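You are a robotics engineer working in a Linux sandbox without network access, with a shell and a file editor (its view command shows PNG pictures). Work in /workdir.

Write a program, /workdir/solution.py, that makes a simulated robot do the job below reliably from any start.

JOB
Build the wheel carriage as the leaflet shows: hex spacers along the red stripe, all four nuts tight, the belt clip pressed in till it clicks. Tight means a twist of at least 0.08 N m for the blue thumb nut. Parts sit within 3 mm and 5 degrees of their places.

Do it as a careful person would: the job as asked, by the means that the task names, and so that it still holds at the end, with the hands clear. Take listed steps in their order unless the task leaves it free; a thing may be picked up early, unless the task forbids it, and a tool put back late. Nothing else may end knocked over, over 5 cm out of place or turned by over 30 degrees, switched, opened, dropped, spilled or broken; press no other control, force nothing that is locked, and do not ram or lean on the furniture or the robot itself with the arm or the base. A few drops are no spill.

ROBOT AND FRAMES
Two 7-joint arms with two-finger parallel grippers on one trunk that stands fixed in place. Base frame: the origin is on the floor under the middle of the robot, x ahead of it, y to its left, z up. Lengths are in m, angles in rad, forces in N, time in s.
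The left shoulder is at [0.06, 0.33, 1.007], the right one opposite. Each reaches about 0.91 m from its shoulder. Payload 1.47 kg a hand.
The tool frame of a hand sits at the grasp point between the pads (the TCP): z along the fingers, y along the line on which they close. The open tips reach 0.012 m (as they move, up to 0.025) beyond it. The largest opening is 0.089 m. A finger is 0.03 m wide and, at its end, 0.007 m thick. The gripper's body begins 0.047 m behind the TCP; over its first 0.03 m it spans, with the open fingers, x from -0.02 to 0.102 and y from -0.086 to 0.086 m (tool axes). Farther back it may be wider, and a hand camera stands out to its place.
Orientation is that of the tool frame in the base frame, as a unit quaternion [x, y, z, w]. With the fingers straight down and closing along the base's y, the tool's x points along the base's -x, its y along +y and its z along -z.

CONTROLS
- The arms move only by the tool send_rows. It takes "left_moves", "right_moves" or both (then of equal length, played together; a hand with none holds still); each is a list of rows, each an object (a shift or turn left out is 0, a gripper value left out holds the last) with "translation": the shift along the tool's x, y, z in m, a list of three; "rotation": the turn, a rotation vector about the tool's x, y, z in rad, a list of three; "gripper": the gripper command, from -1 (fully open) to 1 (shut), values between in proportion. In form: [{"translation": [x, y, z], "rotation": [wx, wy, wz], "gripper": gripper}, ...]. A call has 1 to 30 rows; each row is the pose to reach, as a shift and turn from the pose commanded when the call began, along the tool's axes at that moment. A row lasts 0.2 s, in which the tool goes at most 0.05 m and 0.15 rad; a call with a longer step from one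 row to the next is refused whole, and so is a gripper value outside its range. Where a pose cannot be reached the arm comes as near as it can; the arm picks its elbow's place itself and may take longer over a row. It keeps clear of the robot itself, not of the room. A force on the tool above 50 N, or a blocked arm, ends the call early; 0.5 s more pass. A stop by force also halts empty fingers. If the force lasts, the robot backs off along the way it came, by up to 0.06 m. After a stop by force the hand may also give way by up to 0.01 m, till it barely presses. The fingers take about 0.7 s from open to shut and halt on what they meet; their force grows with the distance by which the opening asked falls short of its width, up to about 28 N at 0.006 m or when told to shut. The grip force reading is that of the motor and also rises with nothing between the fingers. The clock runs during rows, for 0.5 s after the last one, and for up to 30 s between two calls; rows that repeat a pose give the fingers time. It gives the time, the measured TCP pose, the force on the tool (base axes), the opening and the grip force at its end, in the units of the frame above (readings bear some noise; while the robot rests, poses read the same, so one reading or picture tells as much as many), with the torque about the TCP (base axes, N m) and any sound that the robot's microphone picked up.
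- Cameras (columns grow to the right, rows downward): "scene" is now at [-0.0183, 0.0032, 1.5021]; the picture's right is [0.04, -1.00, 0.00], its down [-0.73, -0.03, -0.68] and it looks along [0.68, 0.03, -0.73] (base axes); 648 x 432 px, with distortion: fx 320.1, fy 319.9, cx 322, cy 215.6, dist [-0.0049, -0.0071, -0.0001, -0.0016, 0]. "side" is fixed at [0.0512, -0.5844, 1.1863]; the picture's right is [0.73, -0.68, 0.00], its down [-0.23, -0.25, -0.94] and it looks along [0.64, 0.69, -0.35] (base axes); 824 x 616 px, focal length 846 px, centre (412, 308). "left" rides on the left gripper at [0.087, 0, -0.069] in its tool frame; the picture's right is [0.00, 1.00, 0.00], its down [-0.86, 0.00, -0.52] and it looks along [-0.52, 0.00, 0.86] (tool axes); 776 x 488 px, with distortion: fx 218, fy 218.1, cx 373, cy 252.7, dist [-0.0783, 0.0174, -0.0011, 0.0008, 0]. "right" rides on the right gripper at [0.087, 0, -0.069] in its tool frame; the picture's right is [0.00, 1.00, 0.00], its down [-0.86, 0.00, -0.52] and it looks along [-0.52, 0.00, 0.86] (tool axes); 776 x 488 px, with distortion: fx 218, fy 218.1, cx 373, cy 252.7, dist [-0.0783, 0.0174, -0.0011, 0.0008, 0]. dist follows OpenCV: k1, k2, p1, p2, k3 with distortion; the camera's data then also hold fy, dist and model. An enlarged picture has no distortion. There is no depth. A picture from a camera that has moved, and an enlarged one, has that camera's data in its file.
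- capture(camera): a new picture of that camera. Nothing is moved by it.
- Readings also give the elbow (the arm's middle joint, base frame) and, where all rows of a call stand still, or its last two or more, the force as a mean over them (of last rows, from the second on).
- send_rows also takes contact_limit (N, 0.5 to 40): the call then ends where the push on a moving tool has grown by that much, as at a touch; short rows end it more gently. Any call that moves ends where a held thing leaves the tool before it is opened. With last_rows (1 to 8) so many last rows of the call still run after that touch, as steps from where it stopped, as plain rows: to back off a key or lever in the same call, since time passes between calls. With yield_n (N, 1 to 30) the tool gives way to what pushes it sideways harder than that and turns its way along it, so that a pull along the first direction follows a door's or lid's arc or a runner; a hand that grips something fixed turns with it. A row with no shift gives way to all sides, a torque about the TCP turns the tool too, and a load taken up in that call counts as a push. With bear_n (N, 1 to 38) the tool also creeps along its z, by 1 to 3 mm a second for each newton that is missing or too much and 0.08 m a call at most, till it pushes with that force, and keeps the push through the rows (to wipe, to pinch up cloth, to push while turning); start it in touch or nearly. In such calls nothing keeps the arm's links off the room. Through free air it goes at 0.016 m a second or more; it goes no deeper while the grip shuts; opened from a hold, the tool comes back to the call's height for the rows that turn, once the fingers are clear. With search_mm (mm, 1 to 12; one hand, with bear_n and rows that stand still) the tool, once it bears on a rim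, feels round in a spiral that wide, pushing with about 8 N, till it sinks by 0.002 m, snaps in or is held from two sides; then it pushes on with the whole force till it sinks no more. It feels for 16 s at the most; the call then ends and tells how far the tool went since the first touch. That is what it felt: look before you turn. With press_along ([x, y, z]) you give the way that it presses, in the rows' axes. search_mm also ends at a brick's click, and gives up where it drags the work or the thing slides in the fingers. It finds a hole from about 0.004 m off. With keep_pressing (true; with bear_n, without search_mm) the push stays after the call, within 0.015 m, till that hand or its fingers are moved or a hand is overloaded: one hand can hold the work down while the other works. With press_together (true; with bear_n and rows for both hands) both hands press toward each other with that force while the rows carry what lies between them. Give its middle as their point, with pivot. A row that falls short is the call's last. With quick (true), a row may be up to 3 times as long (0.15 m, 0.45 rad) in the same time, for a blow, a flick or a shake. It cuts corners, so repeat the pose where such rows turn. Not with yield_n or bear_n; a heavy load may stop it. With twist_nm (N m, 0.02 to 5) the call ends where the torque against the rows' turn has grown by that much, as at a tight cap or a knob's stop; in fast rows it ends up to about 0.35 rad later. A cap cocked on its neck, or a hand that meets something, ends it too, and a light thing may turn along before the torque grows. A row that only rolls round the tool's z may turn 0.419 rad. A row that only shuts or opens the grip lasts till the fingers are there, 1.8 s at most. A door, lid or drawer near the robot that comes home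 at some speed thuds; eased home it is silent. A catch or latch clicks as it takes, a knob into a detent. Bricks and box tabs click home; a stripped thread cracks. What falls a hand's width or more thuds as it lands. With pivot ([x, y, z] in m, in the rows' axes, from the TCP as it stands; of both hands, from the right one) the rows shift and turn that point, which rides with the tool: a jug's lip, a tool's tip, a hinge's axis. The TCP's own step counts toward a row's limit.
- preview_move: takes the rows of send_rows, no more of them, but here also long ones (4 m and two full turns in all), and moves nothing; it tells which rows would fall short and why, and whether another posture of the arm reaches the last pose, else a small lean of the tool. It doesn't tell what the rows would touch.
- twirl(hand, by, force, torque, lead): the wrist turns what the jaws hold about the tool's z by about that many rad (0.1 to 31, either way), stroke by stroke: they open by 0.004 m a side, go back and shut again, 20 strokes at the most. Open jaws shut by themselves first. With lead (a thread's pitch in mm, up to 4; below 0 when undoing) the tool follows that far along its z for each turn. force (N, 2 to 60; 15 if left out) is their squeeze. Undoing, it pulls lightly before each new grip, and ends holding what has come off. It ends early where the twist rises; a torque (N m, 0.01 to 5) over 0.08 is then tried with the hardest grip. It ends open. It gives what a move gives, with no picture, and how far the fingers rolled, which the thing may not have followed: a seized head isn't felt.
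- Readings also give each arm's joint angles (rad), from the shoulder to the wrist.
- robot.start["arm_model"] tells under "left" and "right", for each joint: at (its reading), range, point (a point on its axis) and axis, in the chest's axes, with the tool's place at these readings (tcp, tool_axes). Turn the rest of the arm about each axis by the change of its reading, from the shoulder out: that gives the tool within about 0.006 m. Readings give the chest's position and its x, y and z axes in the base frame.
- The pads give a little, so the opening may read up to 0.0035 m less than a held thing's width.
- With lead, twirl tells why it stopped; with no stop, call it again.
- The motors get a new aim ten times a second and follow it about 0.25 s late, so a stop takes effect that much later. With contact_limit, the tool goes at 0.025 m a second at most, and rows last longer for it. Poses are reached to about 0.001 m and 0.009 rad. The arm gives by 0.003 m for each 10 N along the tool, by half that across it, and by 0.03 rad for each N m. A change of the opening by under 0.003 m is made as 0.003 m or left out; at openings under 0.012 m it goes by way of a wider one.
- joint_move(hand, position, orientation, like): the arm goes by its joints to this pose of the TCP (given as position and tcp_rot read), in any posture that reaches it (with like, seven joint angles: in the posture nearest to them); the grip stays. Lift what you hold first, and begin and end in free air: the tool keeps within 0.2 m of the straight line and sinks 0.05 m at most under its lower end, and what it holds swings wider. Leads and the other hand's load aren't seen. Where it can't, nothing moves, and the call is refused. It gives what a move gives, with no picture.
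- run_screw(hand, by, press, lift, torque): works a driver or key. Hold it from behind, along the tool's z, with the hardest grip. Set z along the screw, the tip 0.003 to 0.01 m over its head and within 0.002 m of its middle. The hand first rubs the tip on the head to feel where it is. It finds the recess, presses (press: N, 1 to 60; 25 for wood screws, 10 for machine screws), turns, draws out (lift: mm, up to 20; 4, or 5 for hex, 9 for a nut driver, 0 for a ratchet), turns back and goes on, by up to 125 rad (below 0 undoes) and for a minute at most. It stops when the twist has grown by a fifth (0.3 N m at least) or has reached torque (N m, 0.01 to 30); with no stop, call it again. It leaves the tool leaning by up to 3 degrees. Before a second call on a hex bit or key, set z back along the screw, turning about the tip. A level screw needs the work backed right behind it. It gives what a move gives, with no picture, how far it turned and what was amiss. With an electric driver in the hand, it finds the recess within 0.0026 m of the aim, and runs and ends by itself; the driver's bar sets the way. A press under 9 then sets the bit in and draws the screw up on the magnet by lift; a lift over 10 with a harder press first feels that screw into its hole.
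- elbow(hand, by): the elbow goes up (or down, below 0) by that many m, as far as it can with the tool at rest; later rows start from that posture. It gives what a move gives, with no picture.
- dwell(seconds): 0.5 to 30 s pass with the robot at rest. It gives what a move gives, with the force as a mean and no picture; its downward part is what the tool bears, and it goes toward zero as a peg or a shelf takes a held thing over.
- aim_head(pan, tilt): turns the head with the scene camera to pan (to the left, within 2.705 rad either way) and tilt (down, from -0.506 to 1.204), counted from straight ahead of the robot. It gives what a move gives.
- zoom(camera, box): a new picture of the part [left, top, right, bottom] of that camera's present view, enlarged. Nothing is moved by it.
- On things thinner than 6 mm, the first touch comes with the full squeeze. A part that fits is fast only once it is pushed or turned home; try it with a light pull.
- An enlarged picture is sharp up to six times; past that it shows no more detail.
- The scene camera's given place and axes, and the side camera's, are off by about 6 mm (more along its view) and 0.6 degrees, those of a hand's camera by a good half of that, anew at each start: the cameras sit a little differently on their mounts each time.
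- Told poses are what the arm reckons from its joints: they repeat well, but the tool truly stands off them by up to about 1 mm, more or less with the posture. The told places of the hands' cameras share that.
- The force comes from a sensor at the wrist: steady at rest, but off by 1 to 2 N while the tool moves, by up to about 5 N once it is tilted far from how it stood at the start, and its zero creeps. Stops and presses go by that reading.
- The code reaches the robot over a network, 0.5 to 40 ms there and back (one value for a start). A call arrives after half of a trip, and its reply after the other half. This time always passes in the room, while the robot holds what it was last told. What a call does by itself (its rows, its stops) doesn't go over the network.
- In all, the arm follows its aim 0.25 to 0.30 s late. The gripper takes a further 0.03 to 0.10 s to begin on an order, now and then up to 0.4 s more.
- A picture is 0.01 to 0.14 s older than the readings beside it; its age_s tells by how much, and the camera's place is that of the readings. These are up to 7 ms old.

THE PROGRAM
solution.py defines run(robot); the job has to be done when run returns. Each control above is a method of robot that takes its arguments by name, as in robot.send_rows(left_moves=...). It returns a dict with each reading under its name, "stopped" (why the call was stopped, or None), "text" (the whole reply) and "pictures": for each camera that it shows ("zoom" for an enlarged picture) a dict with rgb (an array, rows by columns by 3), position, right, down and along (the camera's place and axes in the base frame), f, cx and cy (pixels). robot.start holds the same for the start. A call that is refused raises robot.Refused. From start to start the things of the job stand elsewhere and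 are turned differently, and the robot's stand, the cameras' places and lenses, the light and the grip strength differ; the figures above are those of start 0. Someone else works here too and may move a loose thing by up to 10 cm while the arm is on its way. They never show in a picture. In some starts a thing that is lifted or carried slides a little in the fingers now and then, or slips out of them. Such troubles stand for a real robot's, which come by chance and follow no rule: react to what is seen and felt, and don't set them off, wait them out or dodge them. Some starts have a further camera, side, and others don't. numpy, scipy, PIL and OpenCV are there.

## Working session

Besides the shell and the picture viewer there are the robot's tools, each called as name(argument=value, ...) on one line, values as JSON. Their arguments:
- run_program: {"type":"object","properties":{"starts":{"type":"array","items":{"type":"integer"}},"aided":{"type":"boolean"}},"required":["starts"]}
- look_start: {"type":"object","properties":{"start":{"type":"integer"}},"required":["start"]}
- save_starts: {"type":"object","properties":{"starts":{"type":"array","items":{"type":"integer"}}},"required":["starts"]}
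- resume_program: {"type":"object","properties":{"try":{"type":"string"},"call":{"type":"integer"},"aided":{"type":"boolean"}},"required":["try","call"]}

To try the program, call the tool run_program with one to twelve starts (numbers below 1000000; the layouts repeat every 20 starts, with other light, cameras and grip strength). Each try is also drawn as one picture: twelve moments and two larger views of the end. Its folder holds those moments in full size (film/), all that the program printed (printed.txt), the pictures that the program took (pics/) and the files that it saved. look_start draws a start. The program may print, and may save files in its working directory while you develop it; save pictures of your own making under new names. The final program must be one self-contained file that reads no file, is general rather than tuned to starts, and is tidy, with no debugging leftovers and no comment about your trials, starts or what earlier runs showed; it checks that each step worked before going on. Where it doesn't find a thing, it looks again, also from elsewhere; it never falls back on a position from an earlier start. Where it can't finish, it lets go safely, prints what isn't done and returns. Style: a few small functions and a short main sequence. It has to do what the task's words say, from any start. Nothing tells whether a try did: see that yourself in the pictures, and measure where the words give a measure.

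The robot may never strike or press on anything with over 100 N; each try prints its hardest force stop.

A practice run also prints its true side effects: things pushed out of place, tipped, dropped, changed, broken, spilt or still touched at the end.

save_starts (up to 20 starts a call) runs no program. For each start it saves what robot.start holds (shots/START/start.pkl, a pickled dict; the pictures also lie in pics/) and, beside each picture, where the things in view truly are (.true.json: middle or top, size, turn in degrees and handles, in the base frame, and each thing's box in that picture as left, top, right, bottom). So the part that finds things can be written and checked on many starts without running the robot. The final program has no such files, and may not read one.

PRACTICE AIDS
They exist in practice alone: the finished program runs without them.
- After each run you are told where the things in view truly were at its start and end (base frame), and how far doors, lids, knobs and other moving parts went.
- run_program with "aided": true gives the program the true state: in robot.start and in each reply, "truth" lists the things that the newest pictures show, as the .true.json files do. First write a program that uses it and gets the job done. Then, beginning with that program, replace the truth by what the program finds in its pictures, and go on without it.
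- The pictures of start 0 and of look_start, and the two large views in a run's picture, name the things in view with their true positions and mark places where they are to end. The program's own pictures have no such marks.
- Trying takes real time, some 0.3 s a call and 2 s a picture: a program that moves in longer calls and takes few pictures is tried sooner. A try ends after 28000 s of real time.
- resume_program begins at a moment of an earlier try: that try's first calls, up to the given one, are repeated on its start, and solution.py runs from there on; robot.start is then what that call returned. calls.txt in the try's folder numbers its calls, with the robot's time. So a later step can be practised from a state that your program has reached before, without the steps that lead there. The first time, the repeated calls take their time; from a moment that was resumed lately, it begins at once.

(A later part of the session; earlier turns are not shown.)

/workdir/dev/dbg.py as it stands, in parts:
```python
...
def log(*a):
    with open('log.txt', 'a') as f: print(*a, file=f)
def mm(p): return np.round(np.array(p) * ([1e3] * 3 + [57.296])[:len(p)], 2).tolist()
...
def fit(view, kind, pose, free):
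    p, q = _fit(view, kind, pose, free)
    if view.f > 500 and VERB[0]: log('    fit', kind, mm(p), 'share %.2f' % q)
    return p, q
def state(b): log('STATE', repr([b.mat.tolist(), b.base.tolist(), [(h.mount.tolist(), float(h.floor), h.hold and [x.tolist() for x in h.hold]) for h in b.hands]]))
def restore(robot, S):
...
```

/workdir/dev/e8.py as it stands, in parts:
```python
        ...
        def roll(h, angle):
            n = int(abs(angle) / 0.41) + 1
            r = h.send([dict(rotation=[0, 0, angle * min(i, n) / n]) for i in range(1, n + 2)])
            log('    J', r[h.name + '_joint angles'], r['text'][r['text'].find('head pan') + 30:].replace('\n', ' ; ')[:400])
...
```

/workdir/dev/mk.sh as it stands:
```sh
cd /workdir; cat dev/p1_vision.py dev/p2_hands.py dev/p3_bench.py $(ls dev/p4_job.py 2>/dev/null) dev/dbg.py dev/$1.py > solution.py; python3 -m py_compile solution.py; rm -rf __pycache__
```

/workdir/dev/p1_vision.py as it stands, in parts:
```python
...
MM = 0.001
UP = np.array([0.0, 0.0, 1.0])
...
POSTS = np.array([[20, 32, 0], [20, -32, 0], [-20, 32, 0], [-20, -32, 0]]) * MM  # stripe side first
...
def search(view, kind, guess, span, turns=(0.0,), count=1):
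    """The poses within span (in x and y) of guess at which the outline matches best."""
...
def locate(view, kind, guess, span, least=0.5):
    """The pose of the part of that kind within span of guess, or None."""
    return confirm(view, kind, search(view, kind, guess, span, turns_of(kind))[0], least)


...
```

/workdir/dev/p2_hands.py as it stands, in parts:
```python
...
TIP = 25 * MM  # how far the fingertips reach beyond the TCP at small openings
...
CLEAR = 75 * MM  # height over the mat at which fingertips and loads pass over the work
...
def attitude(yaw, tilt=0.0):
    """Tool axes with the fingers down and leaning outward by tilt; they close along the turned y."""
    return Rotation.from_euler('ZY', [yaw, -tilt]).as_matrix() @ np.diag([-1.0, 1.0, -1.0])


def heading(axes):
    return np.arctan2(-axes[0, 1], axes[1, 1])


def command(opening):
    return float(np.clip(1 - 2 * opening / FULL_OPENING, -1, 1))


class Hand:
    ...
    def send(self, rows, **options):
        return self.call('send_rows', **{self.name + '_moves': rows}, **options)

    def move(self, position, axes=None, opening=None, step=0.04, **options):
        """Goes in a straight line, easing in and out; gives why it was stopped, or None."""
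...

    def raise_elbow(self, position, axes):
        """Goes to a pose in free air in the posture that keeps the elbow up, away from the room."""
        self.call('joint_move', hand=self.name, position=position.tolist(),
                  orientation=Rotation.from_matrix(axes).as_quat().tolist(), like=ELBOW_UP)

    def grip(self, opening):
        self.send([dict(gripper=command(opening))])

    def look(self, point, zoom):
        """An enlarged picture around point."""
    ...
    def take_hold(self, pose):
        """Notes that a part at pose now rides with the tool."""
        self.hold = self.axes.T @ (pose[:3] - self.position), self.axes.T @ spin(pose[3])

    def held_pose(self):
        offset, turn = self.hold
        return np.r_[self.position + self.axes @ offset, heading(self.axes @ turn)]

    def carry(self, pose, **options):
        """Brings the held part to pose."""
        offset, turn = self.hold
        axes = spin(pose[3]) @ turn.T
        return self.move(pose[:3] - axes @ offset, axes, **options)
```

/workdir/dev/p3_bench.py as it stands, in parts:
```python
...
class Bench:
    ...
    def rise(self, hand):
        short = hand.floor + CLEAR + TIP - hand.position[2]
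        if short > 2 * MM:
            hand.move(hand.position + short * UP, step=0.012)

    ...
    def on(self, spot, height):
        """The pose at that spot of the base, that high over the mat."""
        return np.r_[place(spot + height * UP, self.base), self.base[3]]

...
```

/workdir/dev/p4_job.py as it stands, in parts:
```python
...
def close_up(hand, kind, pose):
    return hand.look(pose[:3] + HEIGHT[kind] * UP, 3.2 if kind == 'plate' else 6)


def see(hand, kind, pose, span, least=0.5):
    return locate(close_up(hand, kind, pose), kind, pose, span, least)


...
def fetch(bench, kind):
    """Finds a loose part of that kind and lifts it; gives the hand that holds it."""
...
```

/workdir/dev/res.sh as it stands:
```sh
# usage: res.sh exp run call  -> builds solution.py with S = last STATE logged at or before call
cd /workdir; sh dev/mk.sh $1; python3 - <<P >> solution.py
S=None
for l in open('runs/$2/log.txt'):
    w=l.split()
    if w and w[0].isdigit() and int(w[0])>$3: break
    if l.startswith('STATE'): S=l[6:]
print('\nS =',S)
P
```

View /workdir/dev/m.png

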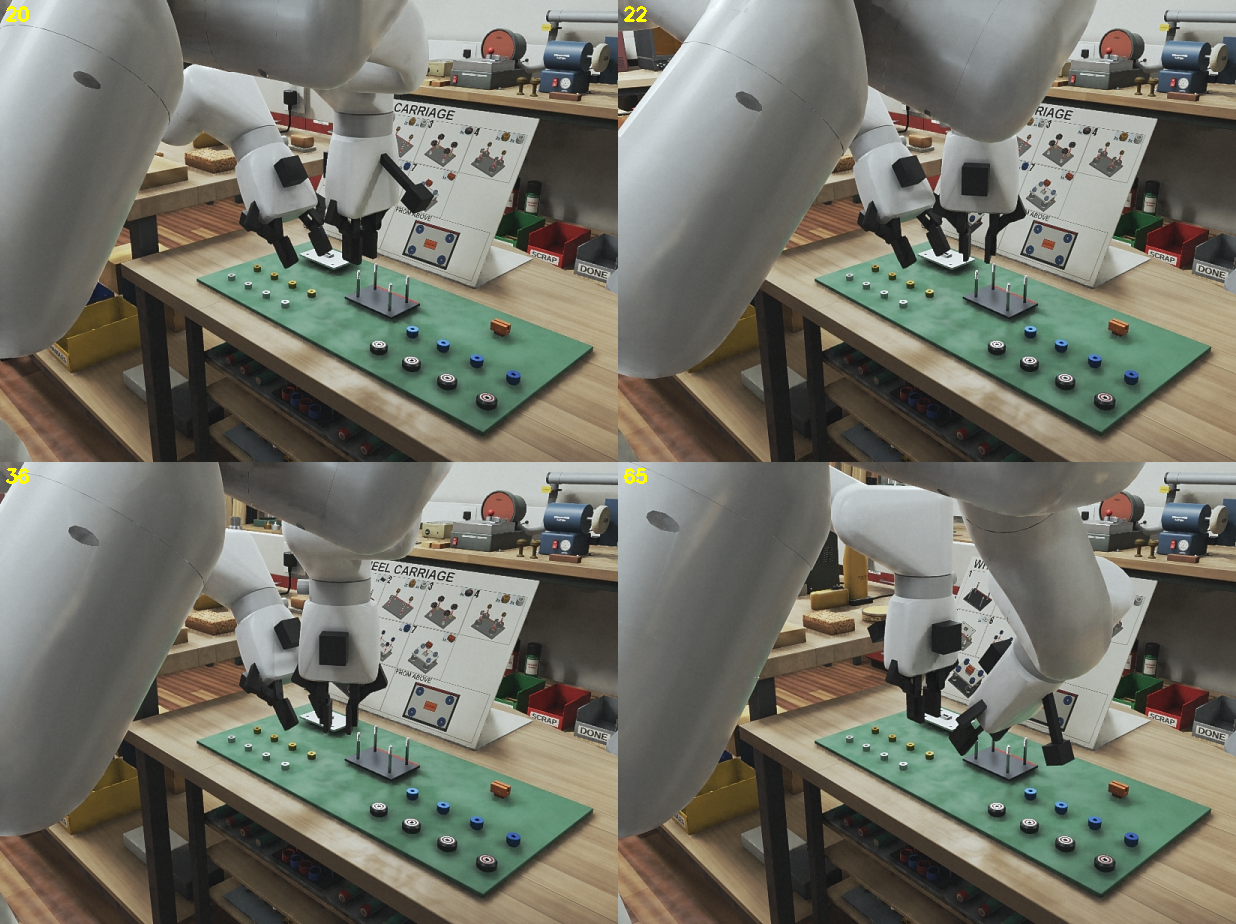

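```bash
cd /workdir; python3 - <<'E'
s=open('dev/p2_hands.py').read()
s=s.replace('''    def raise_elbow(self''','''    def roll(self, angle, push=0.0, opening=None, step=0.41, **options):
        """Sets the opening, shifts by push along the fingers and rolls about them; gives why it was stopped, or None."""
        count = int(abs(angle) / step) + 1
        rows = [dict(translation=[0, 0, push], rotation=[0, 0, angle * i / count]) for i in range(count + 1)]
        return self.send(([] if opening is None else [dict(gripper=command(opening))]) + rows, **options)['stopped']

    def raise_elbow(self''')
open('dev/p2_hands.py','w').write(s)
E
cat > dev/e9.py <<'E'
def run(robot):
    robot, b = restore(robot, S)
    try:
        def truth(h, tag):
            h.look(h.position - 0.025 * UP, 2)
            log('TRUTH', tag, 'yaw %.1f' % np.degrees(heading(h.axes)), [(t['name'][-10:], t['centre'], t['yaw'], t['tilt'], t['foot_top_z']) for t in robot.truth if any(k in t['name'] for k in ('nut', 'plate', 'clip')) and abs(t['centre'][1]) < 0.08])
        R, L = b.right, b.left
        R.roll(4.6, 2 * MM)
        R.grip(24 * MM)
        R.move(b.base[:3] + [0, -0.14, 0.12]) if not b.rise(R) else 0
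        L.roll(-4.6)
        axes = attitude(b.base[3] + np.pi / 2, 0.65)
        point = b.on(np.array([0, -0.044, 0]), 0.029)[:3] - 0.021 * axes[:, 2]
        R.move(point - 0.04 * axes[:, 2], axes, 0.08)
        R.move(point, axes, step=0.01, contact_limit=3)
        R.grip(0)
        truth(R, 'held')
        yaw = b.base[3] - np.pi / 2
        L.move(b.on(POSTS[0], CLEAR + TIP)[:3], attitude(yaw), 22 * MM)
        v = close_up(L, 'nut', b.on(POSTS[0], 0.0455))
        nut = locate(v, 'nut', b.on(POSTS[0], 0.0455), 8 * MM); fit(v, 'nut', nut, [0, 1, 2])
        L.move(np.r_[nut[:2], b.base[2] + 0.0475 + TIP], step=0.01, contact_limit=3)
        L.roll(-1.2)
        for i in range(14):
            before = heading(L.axes)
            if L.roll(3.65, 2 * MM, 0, twist_nm=0.12): break
            L.roll(-3.65, -2 * MM, 22 * MM)
        turned = (before - heading(L.axes)) % (2 * np.pi)
        log('turned', turned)
        truth(L, 'stop')
        L.roll(-turned, 0, 22 * MM)
        v = close_up(L, 'nut', b.on(POSTS[0], 0.042)); fit(v, 'nut', search(v, 'nut', b.on(POSTS[0], 0.042), 8 * MM)[0], [0, 1, 2])
        L.grip(0)
        for limit in (0.12, 0.16, 0.2, 0.25, 0.3, 0.5):
            L.roll(0.45, step=0.1, twist_nm=limit)
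            log('   text', robot.last['text'][robot.last['text'].find('head pan') + 30:].replace('\n', ' ; ')[:300])
            truth(L, limit)
        L.grip(24 * MM); b.rise(L); R.grip(0.08)
        R.move(R.position - 0.05 * R.axes[:, 2])
        for h in (L, R):
            h.move(b.base[:3] + [0, 0.17 * h.side, 0.15], attitude(-h.side * np.pi / 2))
            h.roll(h.side * 4.6)
        b.active = L
        log('== clip'); state(b)
        h = fetch(b, 'clip')
        log('hold', h.hold)
        h.carry(b.on(np.zeros(3), CLEAR))
        plate = see(h, 'plate', b.on(np.zeros(3), 0.037), 15 * MM, 0.3)
        held = h.held_pose(); pose = see(h, 'clip', held, 3 * MM, 0.25); log('drift', mm(pose - held)); h.take_hold(pose)
        h.carry(plate + [0, 0, 0.013, 0])
        h.carry(plate + [0, 0, 0.003, 0], step=0.002, contact_limit=4)
        log('clip at', mm(h.held_pose() - plate)); truth(h, 'set')
        h.grip(0.034); b.rise(h)
        h.move(plate[:3] + (0.035 + TIP) * UP, attitude(plate[3]), 0)
        h.look(plate[:3] + 0.015 * UP, 5)
        for limit in (4, 12, 20, 28, 38):
            h.move(plate[:3] + (TIP - 0.01) * UP, step=0.005, contact_limit=limit)
            log('   text', robot.last['text'][robot.last['text'].find('head pan') + 30:].replace('\n', ' ; ')[:400], mm(h.position - plate[:3] - TIP * UP))
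            if 'click' in robot.last['text']: break
        b.rise(h); truth(h, 'end')
        v = h.look(plate[:3] + 0.015 * UP, 6); fit(v, 'clip', search(v, 'clip', plate + [0, 0, 0.004, 0], 5 * MM)[0], [0, 1, 2, 3])
    except Exception:
        log(_tb.format_exc()); print(_tb.format_exc()[-600:])
E
sh dev/res.sh e9 013_start1 49
```

```text
(no output)
```

resume_program(try="013_start1", call=379, aided=true)

```text
start 1: the program ran to its end; ended at 587 s after 91 calls; force stops 0; side effects: none; picture: runs/018_start1/film.png
truly, at the start (base frame, m): carriage base plate middle [0.729, -0.015, 0.774], turned -91.0 degrees; round spacer middle [0.617, 0.082, 0.752], turned -91.0 degrees; round spacer middle [0.619, 0.174, 0.752], turned -91.0 degrees; black guide wheel middle [0.617, -0.103, 0.753], turned -91.0 degrees; round spacer middle [0.618, 0.128, 0.752], turned -91.0 degrees; round spacer middle [0.62, 0.22, 0.752], turned -91.0 degrees; black guide wheel middle [0.616, -0.158, 0.753], turned -91.0 degrees; brass hex spacer middle [0.672, 0.081, 0.752], turned -91.0 degrees; brass hex spacer middle [0.674, 0.173, 0.752], turned -91.0 degrees; black guide wheel middle [0.615, -0.213, 0.753], turned -91.0 degrees; brass hex spacer middle [0.673, 0.127, 0.752], turned -91.0 degrees; brass hex spacer middle [0.675, 0.219, 0.752], turned -91.0 degrees; black guide wheel middle [0.613, -0.268, 0.753], turned -91.0 degrees; carriage top plate middle [0.788, 0.158, 0.762], turned -91.0 degrees; blue thumb nut middle [0.682, -0.109, 0.754], turned -91.0 degrees; blue thumb nut middle [0.681, -0.161, 0.754], turned -91.0 degrees
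truly, at the end (base frame, m): carriage base plate middle [0.614, -0.014, 0.774], turned -93.0 degrees; round spacer middle [0.596, 0.019, 0.78], turned -95.0 degrees; black guide wheel middle [0.636, 0.018, 0.77], turned -96.0 degrees; round spacer middle [0.593, -0.044, 0.78], turned -97.0 degrees; black guide wheel middle [0.596, 0.019, 0.77], turned -95.0 degrees; black guide wheel middle [0.593, -0.044, 0.77], turned -7.0 degrees; carriage top plate middle [0.614, -0.014, 0.79], turned -93.0 degrees; blue thumb nut middle [0.636, 0.017, 0.796], turned -96.0 degrees; blue thumb nut middle [0.681, -0.161, 0.754], turned -91.0 degrees; blue thumb nut middle [0.68, -0.213, 0.754], turned -91.0 degrees; blue thumb nut middle [0.679, -0.265, 0.754], turned -91.0 degrees; orange belt clip middle [0.614, -0.014, 0.799], turned -93.0 degrees; carriage kit board middle [0.709, -0.015, 0.748], turned -91.0 degrees; oak board middle [0.65, 0.59, 0.865], turned -90.0 degrees; carriage leaflet middle [0.984, 0.151, 0.873], turned -89.0 degrees; sanding block middle [0.81, 0.55, 0.865], turned -90.0 degrees
```

```bash
cd /workdir; cut -c1-420 runs/018_start1/log.txt | grep -v STATE | sed 's/ el \[[^]]*\]//; s/send_rows//'
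```

```text
1 capture left 
2 capture right 
3 dwell right 0 {'seconds': 0.5} p [634.7, 14.6, 821.1] e [-1.1, 0.2, 0.1] F [0.6, 0.0, 0.1] T [0.01, 0.05, 0.02] w 15.8 28.4 t 428.1 real 14  
4  right 13  p [634.2, 15.8, 820.5] e [95.4, -0.1, -0.2] F [0.8, 2.0, 2.1] T [0.13, 0.02, 0.0] w 15.8 27.6 t 431.3 real 59  
5  right 1  p [634.1, 14.6, 818.9] e [95.4, -0.1, -0.1] F [0.3, -0.1, 0.1] T [0.01, 0.03, 0.01] w 24.1 0.1 t 432.3 real 63  
6  right 7  p [634.9, 14.8, 848.4] e [95.4, -0.1, -0.1] F [0.4, -0.1, 0.0] T [0.01, 0.05, 0.01] w 24.1 0.2 t 434.2 real 65  
7  right 10  p [613.7, -157.4, 868.1] e [95.4, -0.1, -0.1] F [0.2, 0.1, 0.2] T [-0.02, 0.02, 0.01] w 24.1 0.0 t 436.8 real 67  
8  left 13  p [561.1, 230.9, 965.1] e [-90.6, 0.3, -0.0] F [-0.4, -0.6, -0.8] T [0.1, -0.08, 0.02] w 88.8 0.1 t 440.0 real 70  
9  right 11  p [611.6, -98.3, 826.0] e [88.3, -37.5, 0.1] F [0.4, 0.0, 0.2] T [-0.02, 0.03, 0.04] w 79.9 0.0 t 442.8 real 73  
10  right 10 {'contact_limit': 3} p [612.4, -74.3, 794.5] e [88.3, -37.0, 0.1] F [0.2, 0.0, 0.3] T [-0.03, 0.01, 0.03] w 79.9 0.0 t 445.7 real 76  
11  right 1  p [612.4, -74.4, 793.8] e [88.3, -36.9, 0.1] F [0.4, 0.1, 0.2] T [-0.06, 0.03, 0.05] w 58.1 27.6 t 447.3 real 82  
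12 zoom right 
TRUTH held yaw 88.4 [('base plate', [0.614, -0.015, 0.774], -92.0, 0, [0.748, 0.8]), (' top plate', [0.614, -0.015, 0.79], -91.0, 0, [0.785, 0.795]), (' thumb nut', [0.635, 0.017, 0.8], 5.0, 0, [0.794, 0.806])]
13  left 14  p [634.7, 13.6, 849.0] e [-91.5, -0.2, 0.0] F [-0.5, -0.4, -0.8] T [0.06, -0.08, 0.01] w 21.5 0.0 t 450.7 real 89  
14 zoom left 
    fit nut [634.43, 16.97, 793.82, -1.52] share 0.73
    fit nut [634.43, 17.01, 793.86, -1.52] share 0.74
15  left 8 {'contact_limit': 3} p [634.6, 17.1, 820.5] e [-91.5, -0.2, 0.0] F [-0.7, -0.6, -0.6] T [0.09, -0.12, 0.01] w 21.5 0.0 t 453.2 real 95  
16  left 4  p [634.5, 16.7, 821.0] e [-22.8, -0.1, 0.0] F [-0.6, -0.3, -1.1] T [0.05, -0.11, 0.01] w 21.5 0.1 t 454.9 real 103  
17  left 11 {'twist_nm': 0.12} p [635.1, 16.7, 820.6] e [127.7, 0.5, 0.0] F [0.6, -0.9, 2.4] T [0.09, -0.08, 0.03] w 14.9 27.9 t 458.7 real 139  
18  left 11  p [634.9, 17.1, 820.3] e [-22.5, -0.2, -0.2] F [-0.3, -0.7, -0.9] T [0.11, -0.07, 0.01] w 22.1 0.0 t 461.6 real 164  
19  left 11 {'twist_nm': 0.12} p [634.1, 16.8, 819.9] e [127.9, 0.3, 0.0] F [-0.9, 0.3, 1.7] T [0.12, -0.03, 0.01] w 15.8 28.0 t 464.6 real 190  
20  left 11  p [634.9, 17.6, 821.2] e [-22.8, -0.4, -0.0] F [-0.6, -0.7, -1.2] T [0.12, -0.11, 0.01] w 22.1 0.1 t 467.6 real 217  
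21  left 11 {'twist_nm': 0.12} p [634.7, 17.9, 820.5] e [127.9, 0.2, -0.2] F [-2.5, 1.9, 2.6] T [0.12, -0.06, 0.02] w 15.5 27.6 t 470.9 real 251  
22  left 11  p [634.2, 17.2, 820.2] e [-22.7, -0.2, -0.1] F [-0.6, -0.7, -1.0] T [0.11, -0.09, 0.01] w 22.4 0.0 t 474.3 real 279  
23  left 11 {'twist_nm': 0.12} p [635.3, 16.6, 820.3] e [127.7, 0.5, 0.0] F [1.1, -0.1, 2.0] T [0.14, -0.07, 0.02] w 15.2 28.2 t 477.4 real 310  
24  left 11  p [634.4, 18.0, 820.1] e [-22.5, -0.0, -0.2] F [-0.8, -0.3, -1.0] T [0.06, -0.13, 0.0] w 22.4 0.1 t 480.4 real 334  
25  left 11 {'twist_nm': 0.12} p [634.4, 16.8, 820.1] e [127.7, 0.3, 0.1] F [-0.1, -0.2, 1.4] T [0.15, -0.1, 0.0] w 15.8 27.4 t 484.1 real 368  
26  left 11  p [634.2, 16.8, 820.5] e [-22.8, -0.1, -0.3] F [-0.6, -0.8, -1.0] T [0.14, -0.1, 0.01] w 22.1 0.2 t 487.1 real 395  
27  left 11 {'twist_nm': 0.12} p [634.9, 18.0, 819.9] e [128.0, 0.1, -0.1] F [-0.7, 1.6, 1.6] T [0.16, -0.06, 0.01] w 14.9 27.6 t 490.6 real 433  
28  left 11  p [634.7, 17.7, 819.9] e [-22.6, -0.0, -0.2] F [-0.5, -0.8, -1.3] T [0.12, -0.08, 0.01] w 22.1 0.0 t 493.6 real 459  
29  left 11 {'twist_nm': 0.12} p [634.7, 16.9, 820.1] e [128.0, 0.2, -0.1] F [0.6, -0.9, 1.3] T [0.15, -0.09, 0.02] w 15.5 27.2 t 496.6 real 486  
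30  left 11  p [634.3, 17.5, 820.1] e [-22.8, -0.1, -0.3] F [-0.3, -0.6, -0.9] T [0.09, -0.06, 0.01] w 21.5 0.1 t 499.5 real 509  
31  left 11 {'twist_nm': 0.12} p [635.2, 17.3, 820.5] e [128.2, 0.4, -0.0] F [0.8, -0.4, 1.9] T [0.11, -0.03, 0.03] w 15.8 27.1 t 502.9 real 541  
32  left 11  p [633.9, 16.3, 820.7] e [-22.5, -0.3, -0.2] F [-0.7, -0.8, -0.9] T [0.12, -0.1, 0.02] w 22.1 0.0 t 505.8 real 563  
33  left 11 {'twist_nm': 0.12} p [634.7, 16.4, 820.0] e [128.0, 0.1, -0.1] F [-1.1, -0.5, 1.7] T [0.09, -0.05, 0.02] w 14.9 27.8 t 508.8 real 592  
34  left 11  p [634.3, 17.1, 820.6] e [-22.6, -0.2, -0.3] F [-0.5, -0.7, -0.9] T [0.11, -0.09, 0.0] w 22.1 0.1 t 511.7 real 615  
35  left 11 {'twist_nm': 0.12} p [634.3, 16.6, 820.3] e [-38.4, -0.2, 0.2] F [-1.2, -0.5, -0.8] T [0.12, -0.09, -0.06] w 15.8 28.4 t 513.3 real 630 stopped in row 5 (left hand): the torque grew by the amount asked; the comm 
turned 0.27629336325123743
36 zoom left 
TRUTH stop yaw -38.4 [('base plate', [0.614, -0.015, 0.774], -90.0, 0, [0.748, 0.8]), (' top plate', [0.614, -0.015, 0.79], -91.0, 0, [0.785, 0.795]), (' thumb nut', [0.634, 0.017, 0.796], -86.0, 0, [0.79, 0.802])]
37  left 3  p [634.7, 16.9, 820.4] e [-22.0, -0.1, 0.0] F [-0.3, -0.4, -1.1] T [0.06, -0.06, 0.01] w 22.1 0.1 t 514.7 real 640  
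38 zoom left 
    fit nut [632.94, 17.49, 789.95, -1.52] share 0.78
39  left 1  p [634.6, 16.7, 820.3] e [-22.1, -0.1, 0.1] F [-0.1, -0.5, -0.8] T [0.08, -0.07, 0.03] w 15.2 27.8 t 515.7 real 652  
40  left 6 {'twist_nm': 0.12} p [634.7, 16.7, 820.3] e [-27.4, -0.1, 0.1] F [-1.2, -0.3, -0.8] T [0.1, -0.06, -0.05] w 14.9 28.4 t 516.9 real 665 stopped in row 4 (left hand): the torque grew by the amount asked; the comm 
   text ] ; stopped in row 4 (left hand): the torque grew by the amount asked; the commanded pose is now the measured one
41 zoom left 
TRUTH 0.12 yaw -27.4 [('base plate', [0.614, -0.015, 0.774], -90.0, 0, [0.748, 0.8]), (' top plate', [0.614, -0.014, 0.79], -91.0, 0, [0.785, 0.795]), (' thumb nut', [0.634, 0.017, 0.796], -93.0, 0, [0.79, 0.802])]
42  left 6 {'twist_nm': 0.16} p [635.2, 16.4, 820.4] e [-31.1, -0.1, 0.1] F [-0.1, -0.6, -0.8] T [0.12, -0.07, 0.03] w 15.2 27.6 t 518.1 real 678 stopped in row 4 (left hand): the torque grew by the amount asked; the comm 
   text ] ; stopped in row 4 (left hand): the torque grew by the amount asked; the commanded pose is now the measured one
43 zoom left 
TRUTH 0.16 yaw -31.1 [('base plate', [0.613, -0.014, 0.774], -92.0, 0, [0.748, 0.8]), (' top plate', [0.613, -0.014, 0.79], -91.0, 0, [0.785, 0.795]), (' thumb nut', [0.635, 0.017, 0.796], -95.0, 0, [0.79, 0.802])]
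44  left 6 {'twist_nm': 0.2} p [635.3, 16.5, 820.4] e [-32.8, -0.1, 0.1] F [-0.3, -0.7, -0.9] T [0.15, -0.09, 0.03] w 15.2 27.9 t 519.3 real 690 stopped in row 3 (left hand): the torque grew by the amount asked; the comm 
   text ] ; stopped in row 3 (left hand): the torque grew by the amount asked; the commanded pose is now the measured one
45 zoom left 
TRUTH 0.2 yaw -32.8 [('base plate', [0.613, -0.014, 0.774], -93.0, 0, [0.748, 0.8]), (' top plate', [0.613, -0.014, 0.79], -92.0, 0, [0.785, 0.795]), (' thumb nut', [0.635, 0.017, 0.796], -96.0, 0, [0.79, 0.802])]
46  left 6 {'twist_nm': 0.25} p [635.1, 16.6, 820.3] e [-58.3, 0.1, 0.1] F [-0.4, -0.7, -1.0] T [0.11, -0.09, 0.07] w 15.8 28.2 t 521.5 real 709  
   text ]
47 zoom left 
TRUTH 0.25 yaw -58.3 [('base plate', [0.614, -0.014, 0.774], -93.0, 0, [0.748, 0.8]), (' top plate', [0.614, -0.014, 0.79], -92.0, 0, [0.785, 0.795]), (' thumb nut', [0.635, 0.017, 0.796], -96.0, 0, [0.79, 0.802])]
48  left 6 {'twist_nm': 0.3} p [635.3, 16.5, 820.2] e [-84.3, -0.0, 0.2] F [-0.3, -1.1, -1.0] T [0.15, -0.03, 0.2] w 15.5 27.6 t 523.3 real 725  
   text ]
49 zoom left 
TRUTH 0.3 yaw -84.3 [('base plate', [0.614, -0.014, 0.774], -93.0, 0, [0.748, 0.8]), (' top plate', [0.614, -0.014, 0.79], -92.0, 0, [0.785, 0.795]), (' thumb nut', [0.635, 0.017, 0.796], -96.0, 0, [0.79, 0.802])]
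50  left 6 {'twist_nm': 0.5} p [634.9, 16.2, 820.2] e [-110.0, 0.0, 0.2] F [-0.7, -0.7, -0.9] T [0.11, -0.08, 0.02] w 15.5 27.8 t 525.0 real 742  
   text ]
51 zoom left 
TRUTH 0.5 yaw -110.0 [('base plate', [0.614, -0.014, 0.774], -93.0, 0, [0.748, 0.8]), (' top plate', [0.614, -0.014, 0.79], -92.0, 0, [0.785, 0.795]), (' thumb nut', [0.635, 0.017, 0.796], -96.0, 0, [0.79, 0.802])]
52  left 1  p [635.0, 16.2, 820.2] e [-110.0, 0.1, 0.2] F [-0.5, -1.0, -0.9] T [0.15, -0.08, 0.01] w 24.4 0.0 t 526.0 real 753  
53  left 7  p [635.3, 16.2, 847.2] e [-110.0, 0.1, 0.2] F [-0.6, -1.0, -0.7] T [0.15, -0.1, 0.0] w 24.4 0.1 t 528.0 real 770  
54  right 1  p [611.9, -73.4, 793.8] e [87.8, -37.0, 0.1] F [0.4, 0.1, 0.2] T [-0.04, 0.03, 0.04] w 79.9 0.0 t 529.1 real 776  
55  right 5  p [610.3, -103.5, 833.4] e [87.8, -37.0, 0.1] F [0.4, 0.1, 0.0] T [-0.03, 0.03, 0.04] w 79.9 0.1 t 530.7 real 778  
56  left 9  p [614.2, 153.7, 898.0] e [-90.2, -0.1, 0.1] F [-0.2, -0.7, -1.0] T [0.11, -0.05, 0.01] w 24.4 0.1 t 533.1 real 780  
57  left 13  p [614.2, 152.7, 898.4] e [6.3, 0.0, -0.3] F [-0.3, -0.7, -0.5] T [0.12, -0.05, 0.01] w 24.4 0.1 t 536.2 real 783  
58  right 11  p [614.6, -187.4, 898.4] e [90.2, -0.2, 0.2] F [0.3, 0.1, 0.0] T [-0.04, 0.04, 0.02] w 79.9 0.2 t 539.0 real 785  
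59  right 13  p [614.6, -187.5, 898.4] e [-6.1, -0.1, -0.2] F [0.3, 0.1, -0.5] T [-0.04, 0.03, 0.01] w 79.9 0.2 t 542.2 real 788  
== clip
60  left 8  p [560.5, 230.8, 965.4] e [5.8, 0.2, 0.0] F [-0.2, -0.8, -0.6] T [0.14, -0.05, 0.0] w 88.8 0.1 t 544.4 real 790  
61  right 7  p [641.0, -179.5, 965.3] e [-0.1, -14.9, 0.1] F [0.5, -0.1, -0.2] T [0.0, 0.05, 0.02] w 88.8 0.1 t 546.3 real 792  
62 zoom right 
63 zoom right 
    fit clip [776.04, -192.19, 748.0, -1.59] share 0.89
64  right 11  p [776.8, -192.2, 847.2] e [-1.6, -4.6, -0.2] F [0.5, -0.1, -0.1] T [-0.01, 0.06, 0.02] w 34.0 0.1 t 550.0 real 797  
65 zoom right 
    fit clip [775.8, -191.84, 748.0, -1.65] share 0.91
66 zoom right 
67  right 4  p [776.7, -192.2, 847.4] e [-1.6, -4.6, -0.2] F [0.4, -0.1, 0.0] T [-0.01, 0.05, 0.02] w 34.0 0.1 t 551.6 real 799  
68  right 4  p [777.0, -191.8, 842.7] e [-1.7, -4.6, 0.3] F [0.4, 0.0, 0.0] T [-0.02, 0.05, 0.02] w 34.0 0.1 t 552.9 real 800  
69  right 28 {'contact_limit': 3} p [777.0, -191.8, 782.2] e [-1.7, -4.6, 0.4] F [0.6, 0.0, 0.0] T [-0.03, 0.08, 0.02] w 34.0 0.1 t 559.1 real 805  
70 zoom right 
    fit clip [775.68, -191.82, 748.0, -1.72] share 0.75
71  right 1  p [777.1, -191.7, 782.3] e [-1.6, -4.6, -0.1] F [0.4, 0.1, 0.2] T [-0.02, 0.03, 0.02] w 24.1 27.9 t 560.2 real 814  
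72 zoom right 
    fit clip [775.32, -191.99, 748.0, -2.16] share 0.45
73  right 12  p [777.3, -191.9, 847.4] e [-1.6, -4.6, -0.1] F [0.4, 0.1, -0.3] T [-0.03, 0.05, 0.02] w 24.1 28.0 t 563.4 real 825  
hold (array([ 0.0045, -0.0003,  0.034 ]), array([[-0.9968, -0.0097, -0.08  ],
       [-0.0097,  1.    , -0.0009],
       [ 0.08  , -0.0001, -0.9968]]))
74  right 13  p [616.2, -16.9, 859.0] e [-1.3, -4.2, -0.1] F [0.5, 0.0, -0.1] T [-0.01, 0.06, 0.02] w 24.1 28.0 t 566.5 real 830  
75 zoom right 
    fit plate [613.86, -13.97, 785.03, -2.03] share 0.69
76 zoom right 
    fit clip [614.13, -16.85, 824.71, -1.22] share 0.61
drift [-0.08, 0.36, 0.0, 0.6]
77  right 5  p [616.4, -13.7, 831.9] e [-1.7, -4.2, -0.1] F [0.3, -0.1, 0.0] T [0.0, 0.04, 0.01] w 24.1 27.9 t 569.0 real 835  
78  right 11 {'contact_limit': 4} p [616.3, -13.2, 827.6] e [-2.2, -4.2, -0.0] F [0.5, -0.1, -0.1] T [-0.01, 0.07, 0.02] w 24.1 28.6 t 571.0 real 850 stopped in row 7 (right hand): the force on the tool changed by as much as  
clip at [0.37, 0.87, 8.28, -0.11]
79 zoom right 
TRUTH set yaw -2.2 [('base plate', [0.614, -0.014, 0.774], -93.0, 0, [0.748, 0.8]), (' top plate', [0.614, -0.014, 0.79], -92.0, 0, [0.785, 0.795]), (' thumb nut', [0.635, 0.017, 0.796], -96.0, 0, [0.79, 0.802]), (' belt clip', [0.614, -0.013, 0.802], -92.0, 1, [0.793, 0.812])]
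80  right 1  p [616.3, -13.2, 827.6] e [-2.2, -4.2, -0.1] F [0.5, -0.1, -0.1] T [-0.01, 0.06, 0.02] w 34.3 0.0 t 572.0 real 858  
81  right 6  p [615.7, -14.0, 847.9] e [-2.2, -4.2, -0.0] F [0.5, 0.0, -0.1] T [-0.02, 0.07, 0.02] w 34.3 0.0 t 573.7 real 859  
82  right 4  p [613.7, -13.6, 845.0] e [-2.2, -0.2, 0.2] F [0.4, 0.0, 0.0] T [-0.02, 0.06, 0.01] w 0.0 21.1 t 575.1 real 861  
83 zoom right 
84  right 18 {'contact_limit': 4} p [614.0, -13.5, 833.1] e [-2.2, -0.2, 0.2] F [0.3, 0.0, 0.7] T [-0.04, 0.07, 0.02] w 0.0 21.9 t 577.2 real 873 stopped in row 8 (right hand): the force on the tool changed by as much as  
   text ] ; stopped in row 8 (right hand): the force on the tool changed by as much as was asked; the commanded pose now lies on the row's line, as far along as the tool got [0.14, 0.47, 23.07]
85  right 14 {'contact_limit': 12} p [614.3, -13.2, 833.1] e [-2.2, -0.2, 0.2] F [0.3, -0.1, 0.6] T [-0.03, 0.07, 0.02] w 0.0 20.9 t 578.9 real 899 stopped in row 6 (right hand): the force on the tool changed by as much as  
   text ] ; stopped in row 6 (right hand): the force on the tool changed by as much as was asked; the commanded pose now lies on the row's line, as far along as the tool got [0.44, 0.77, 23.07]
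86  right 14 {'contact_limit': 20} p [614.5, -13.6, 833.0] e [-2.2, -0.3, 0.4] F [-0.4, -0.5, 2.8] T [-0.03, 0.09, 0.02] w 0.0 22.2 t 580.8 real 928 stopped in row 7 (right hand): the force on the tool changed by as much as  
   text ] ; stopped in row 7 (right hand): the force on the tool changed by as much as was asked; the commanded pose now lies on the row's line, as far along as the tool got [0.64, 0.37, 22.97]
87  right 14 {'contact_limit': 28} p [614.4, -13.8, 831.8] e [-2.3, -0.3, 0.1] F [-0.3, -0.4, 2.8] T [-0.05, 0.07, 0.02] w 0.0 21.9 t 583.0 real 959 stopped in row 9 (right hand): the force on the tool changed by as much as  {'heard': 'snap'}
   text ] ; heard: snap ; stopped in row 9 (right hand): the force on the tool changed by as much as was asked; the commanded pose now lies on the row's line, as far along as the tool got [0.54, 0.17, 21.77]
88  right 14 {'contact_limit': 38} p [614.7, -13.5, 831.8] e [-2.3, -0.2, 0.1] F [-1.6, -1.0, 3.9] T [-0.05, 0.13, 0.01] w 0.0 22.5 t 585.5 real 993 stopped in row 10 (right hand): the force on the tool changed by as much as 
   text ] ; stopped in row 10 (right hand): the force on the tool changed by as much as was asked; the commanded pose now lies on the row's line, as far along as the tool got [0.84, 0.47, 21.77]
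89  right 6  p [613.4, -13.9, 847.5] e [-2.2, -0.3, 0.1] F [0.3, 0.0, -0.2] T [-0.01, 0.04, 0.02] w 0.0 21.3 t 587.3 real 1004  
90 zoom right 
TRUTH end yaw -2.2 [('base plate', [0.614, -0.014, 0.774], -93.0, 0, [0.748, 0.8]), (' top plate', [0.614, -0.014, 0.79], -93.0, 0, [0.785, 0.795]), (' thumb nut', [0.636, 0.017, 0.796], -96.0, 0, [0.79, 0.802]), (' belt clip', [0.614, -0.014, 0.799], -93.0, 0, [0.789, 0.808])]
91 zoom right 
    fit clip [614.95, -14.36, 789.37, -2.98] share 0.71
```

```bash
cd /workdir; python3 dev/lm.py 018_start1 3 0.6 12 38 65 72 75 76 79 83 91
```

```text
(no output)
```

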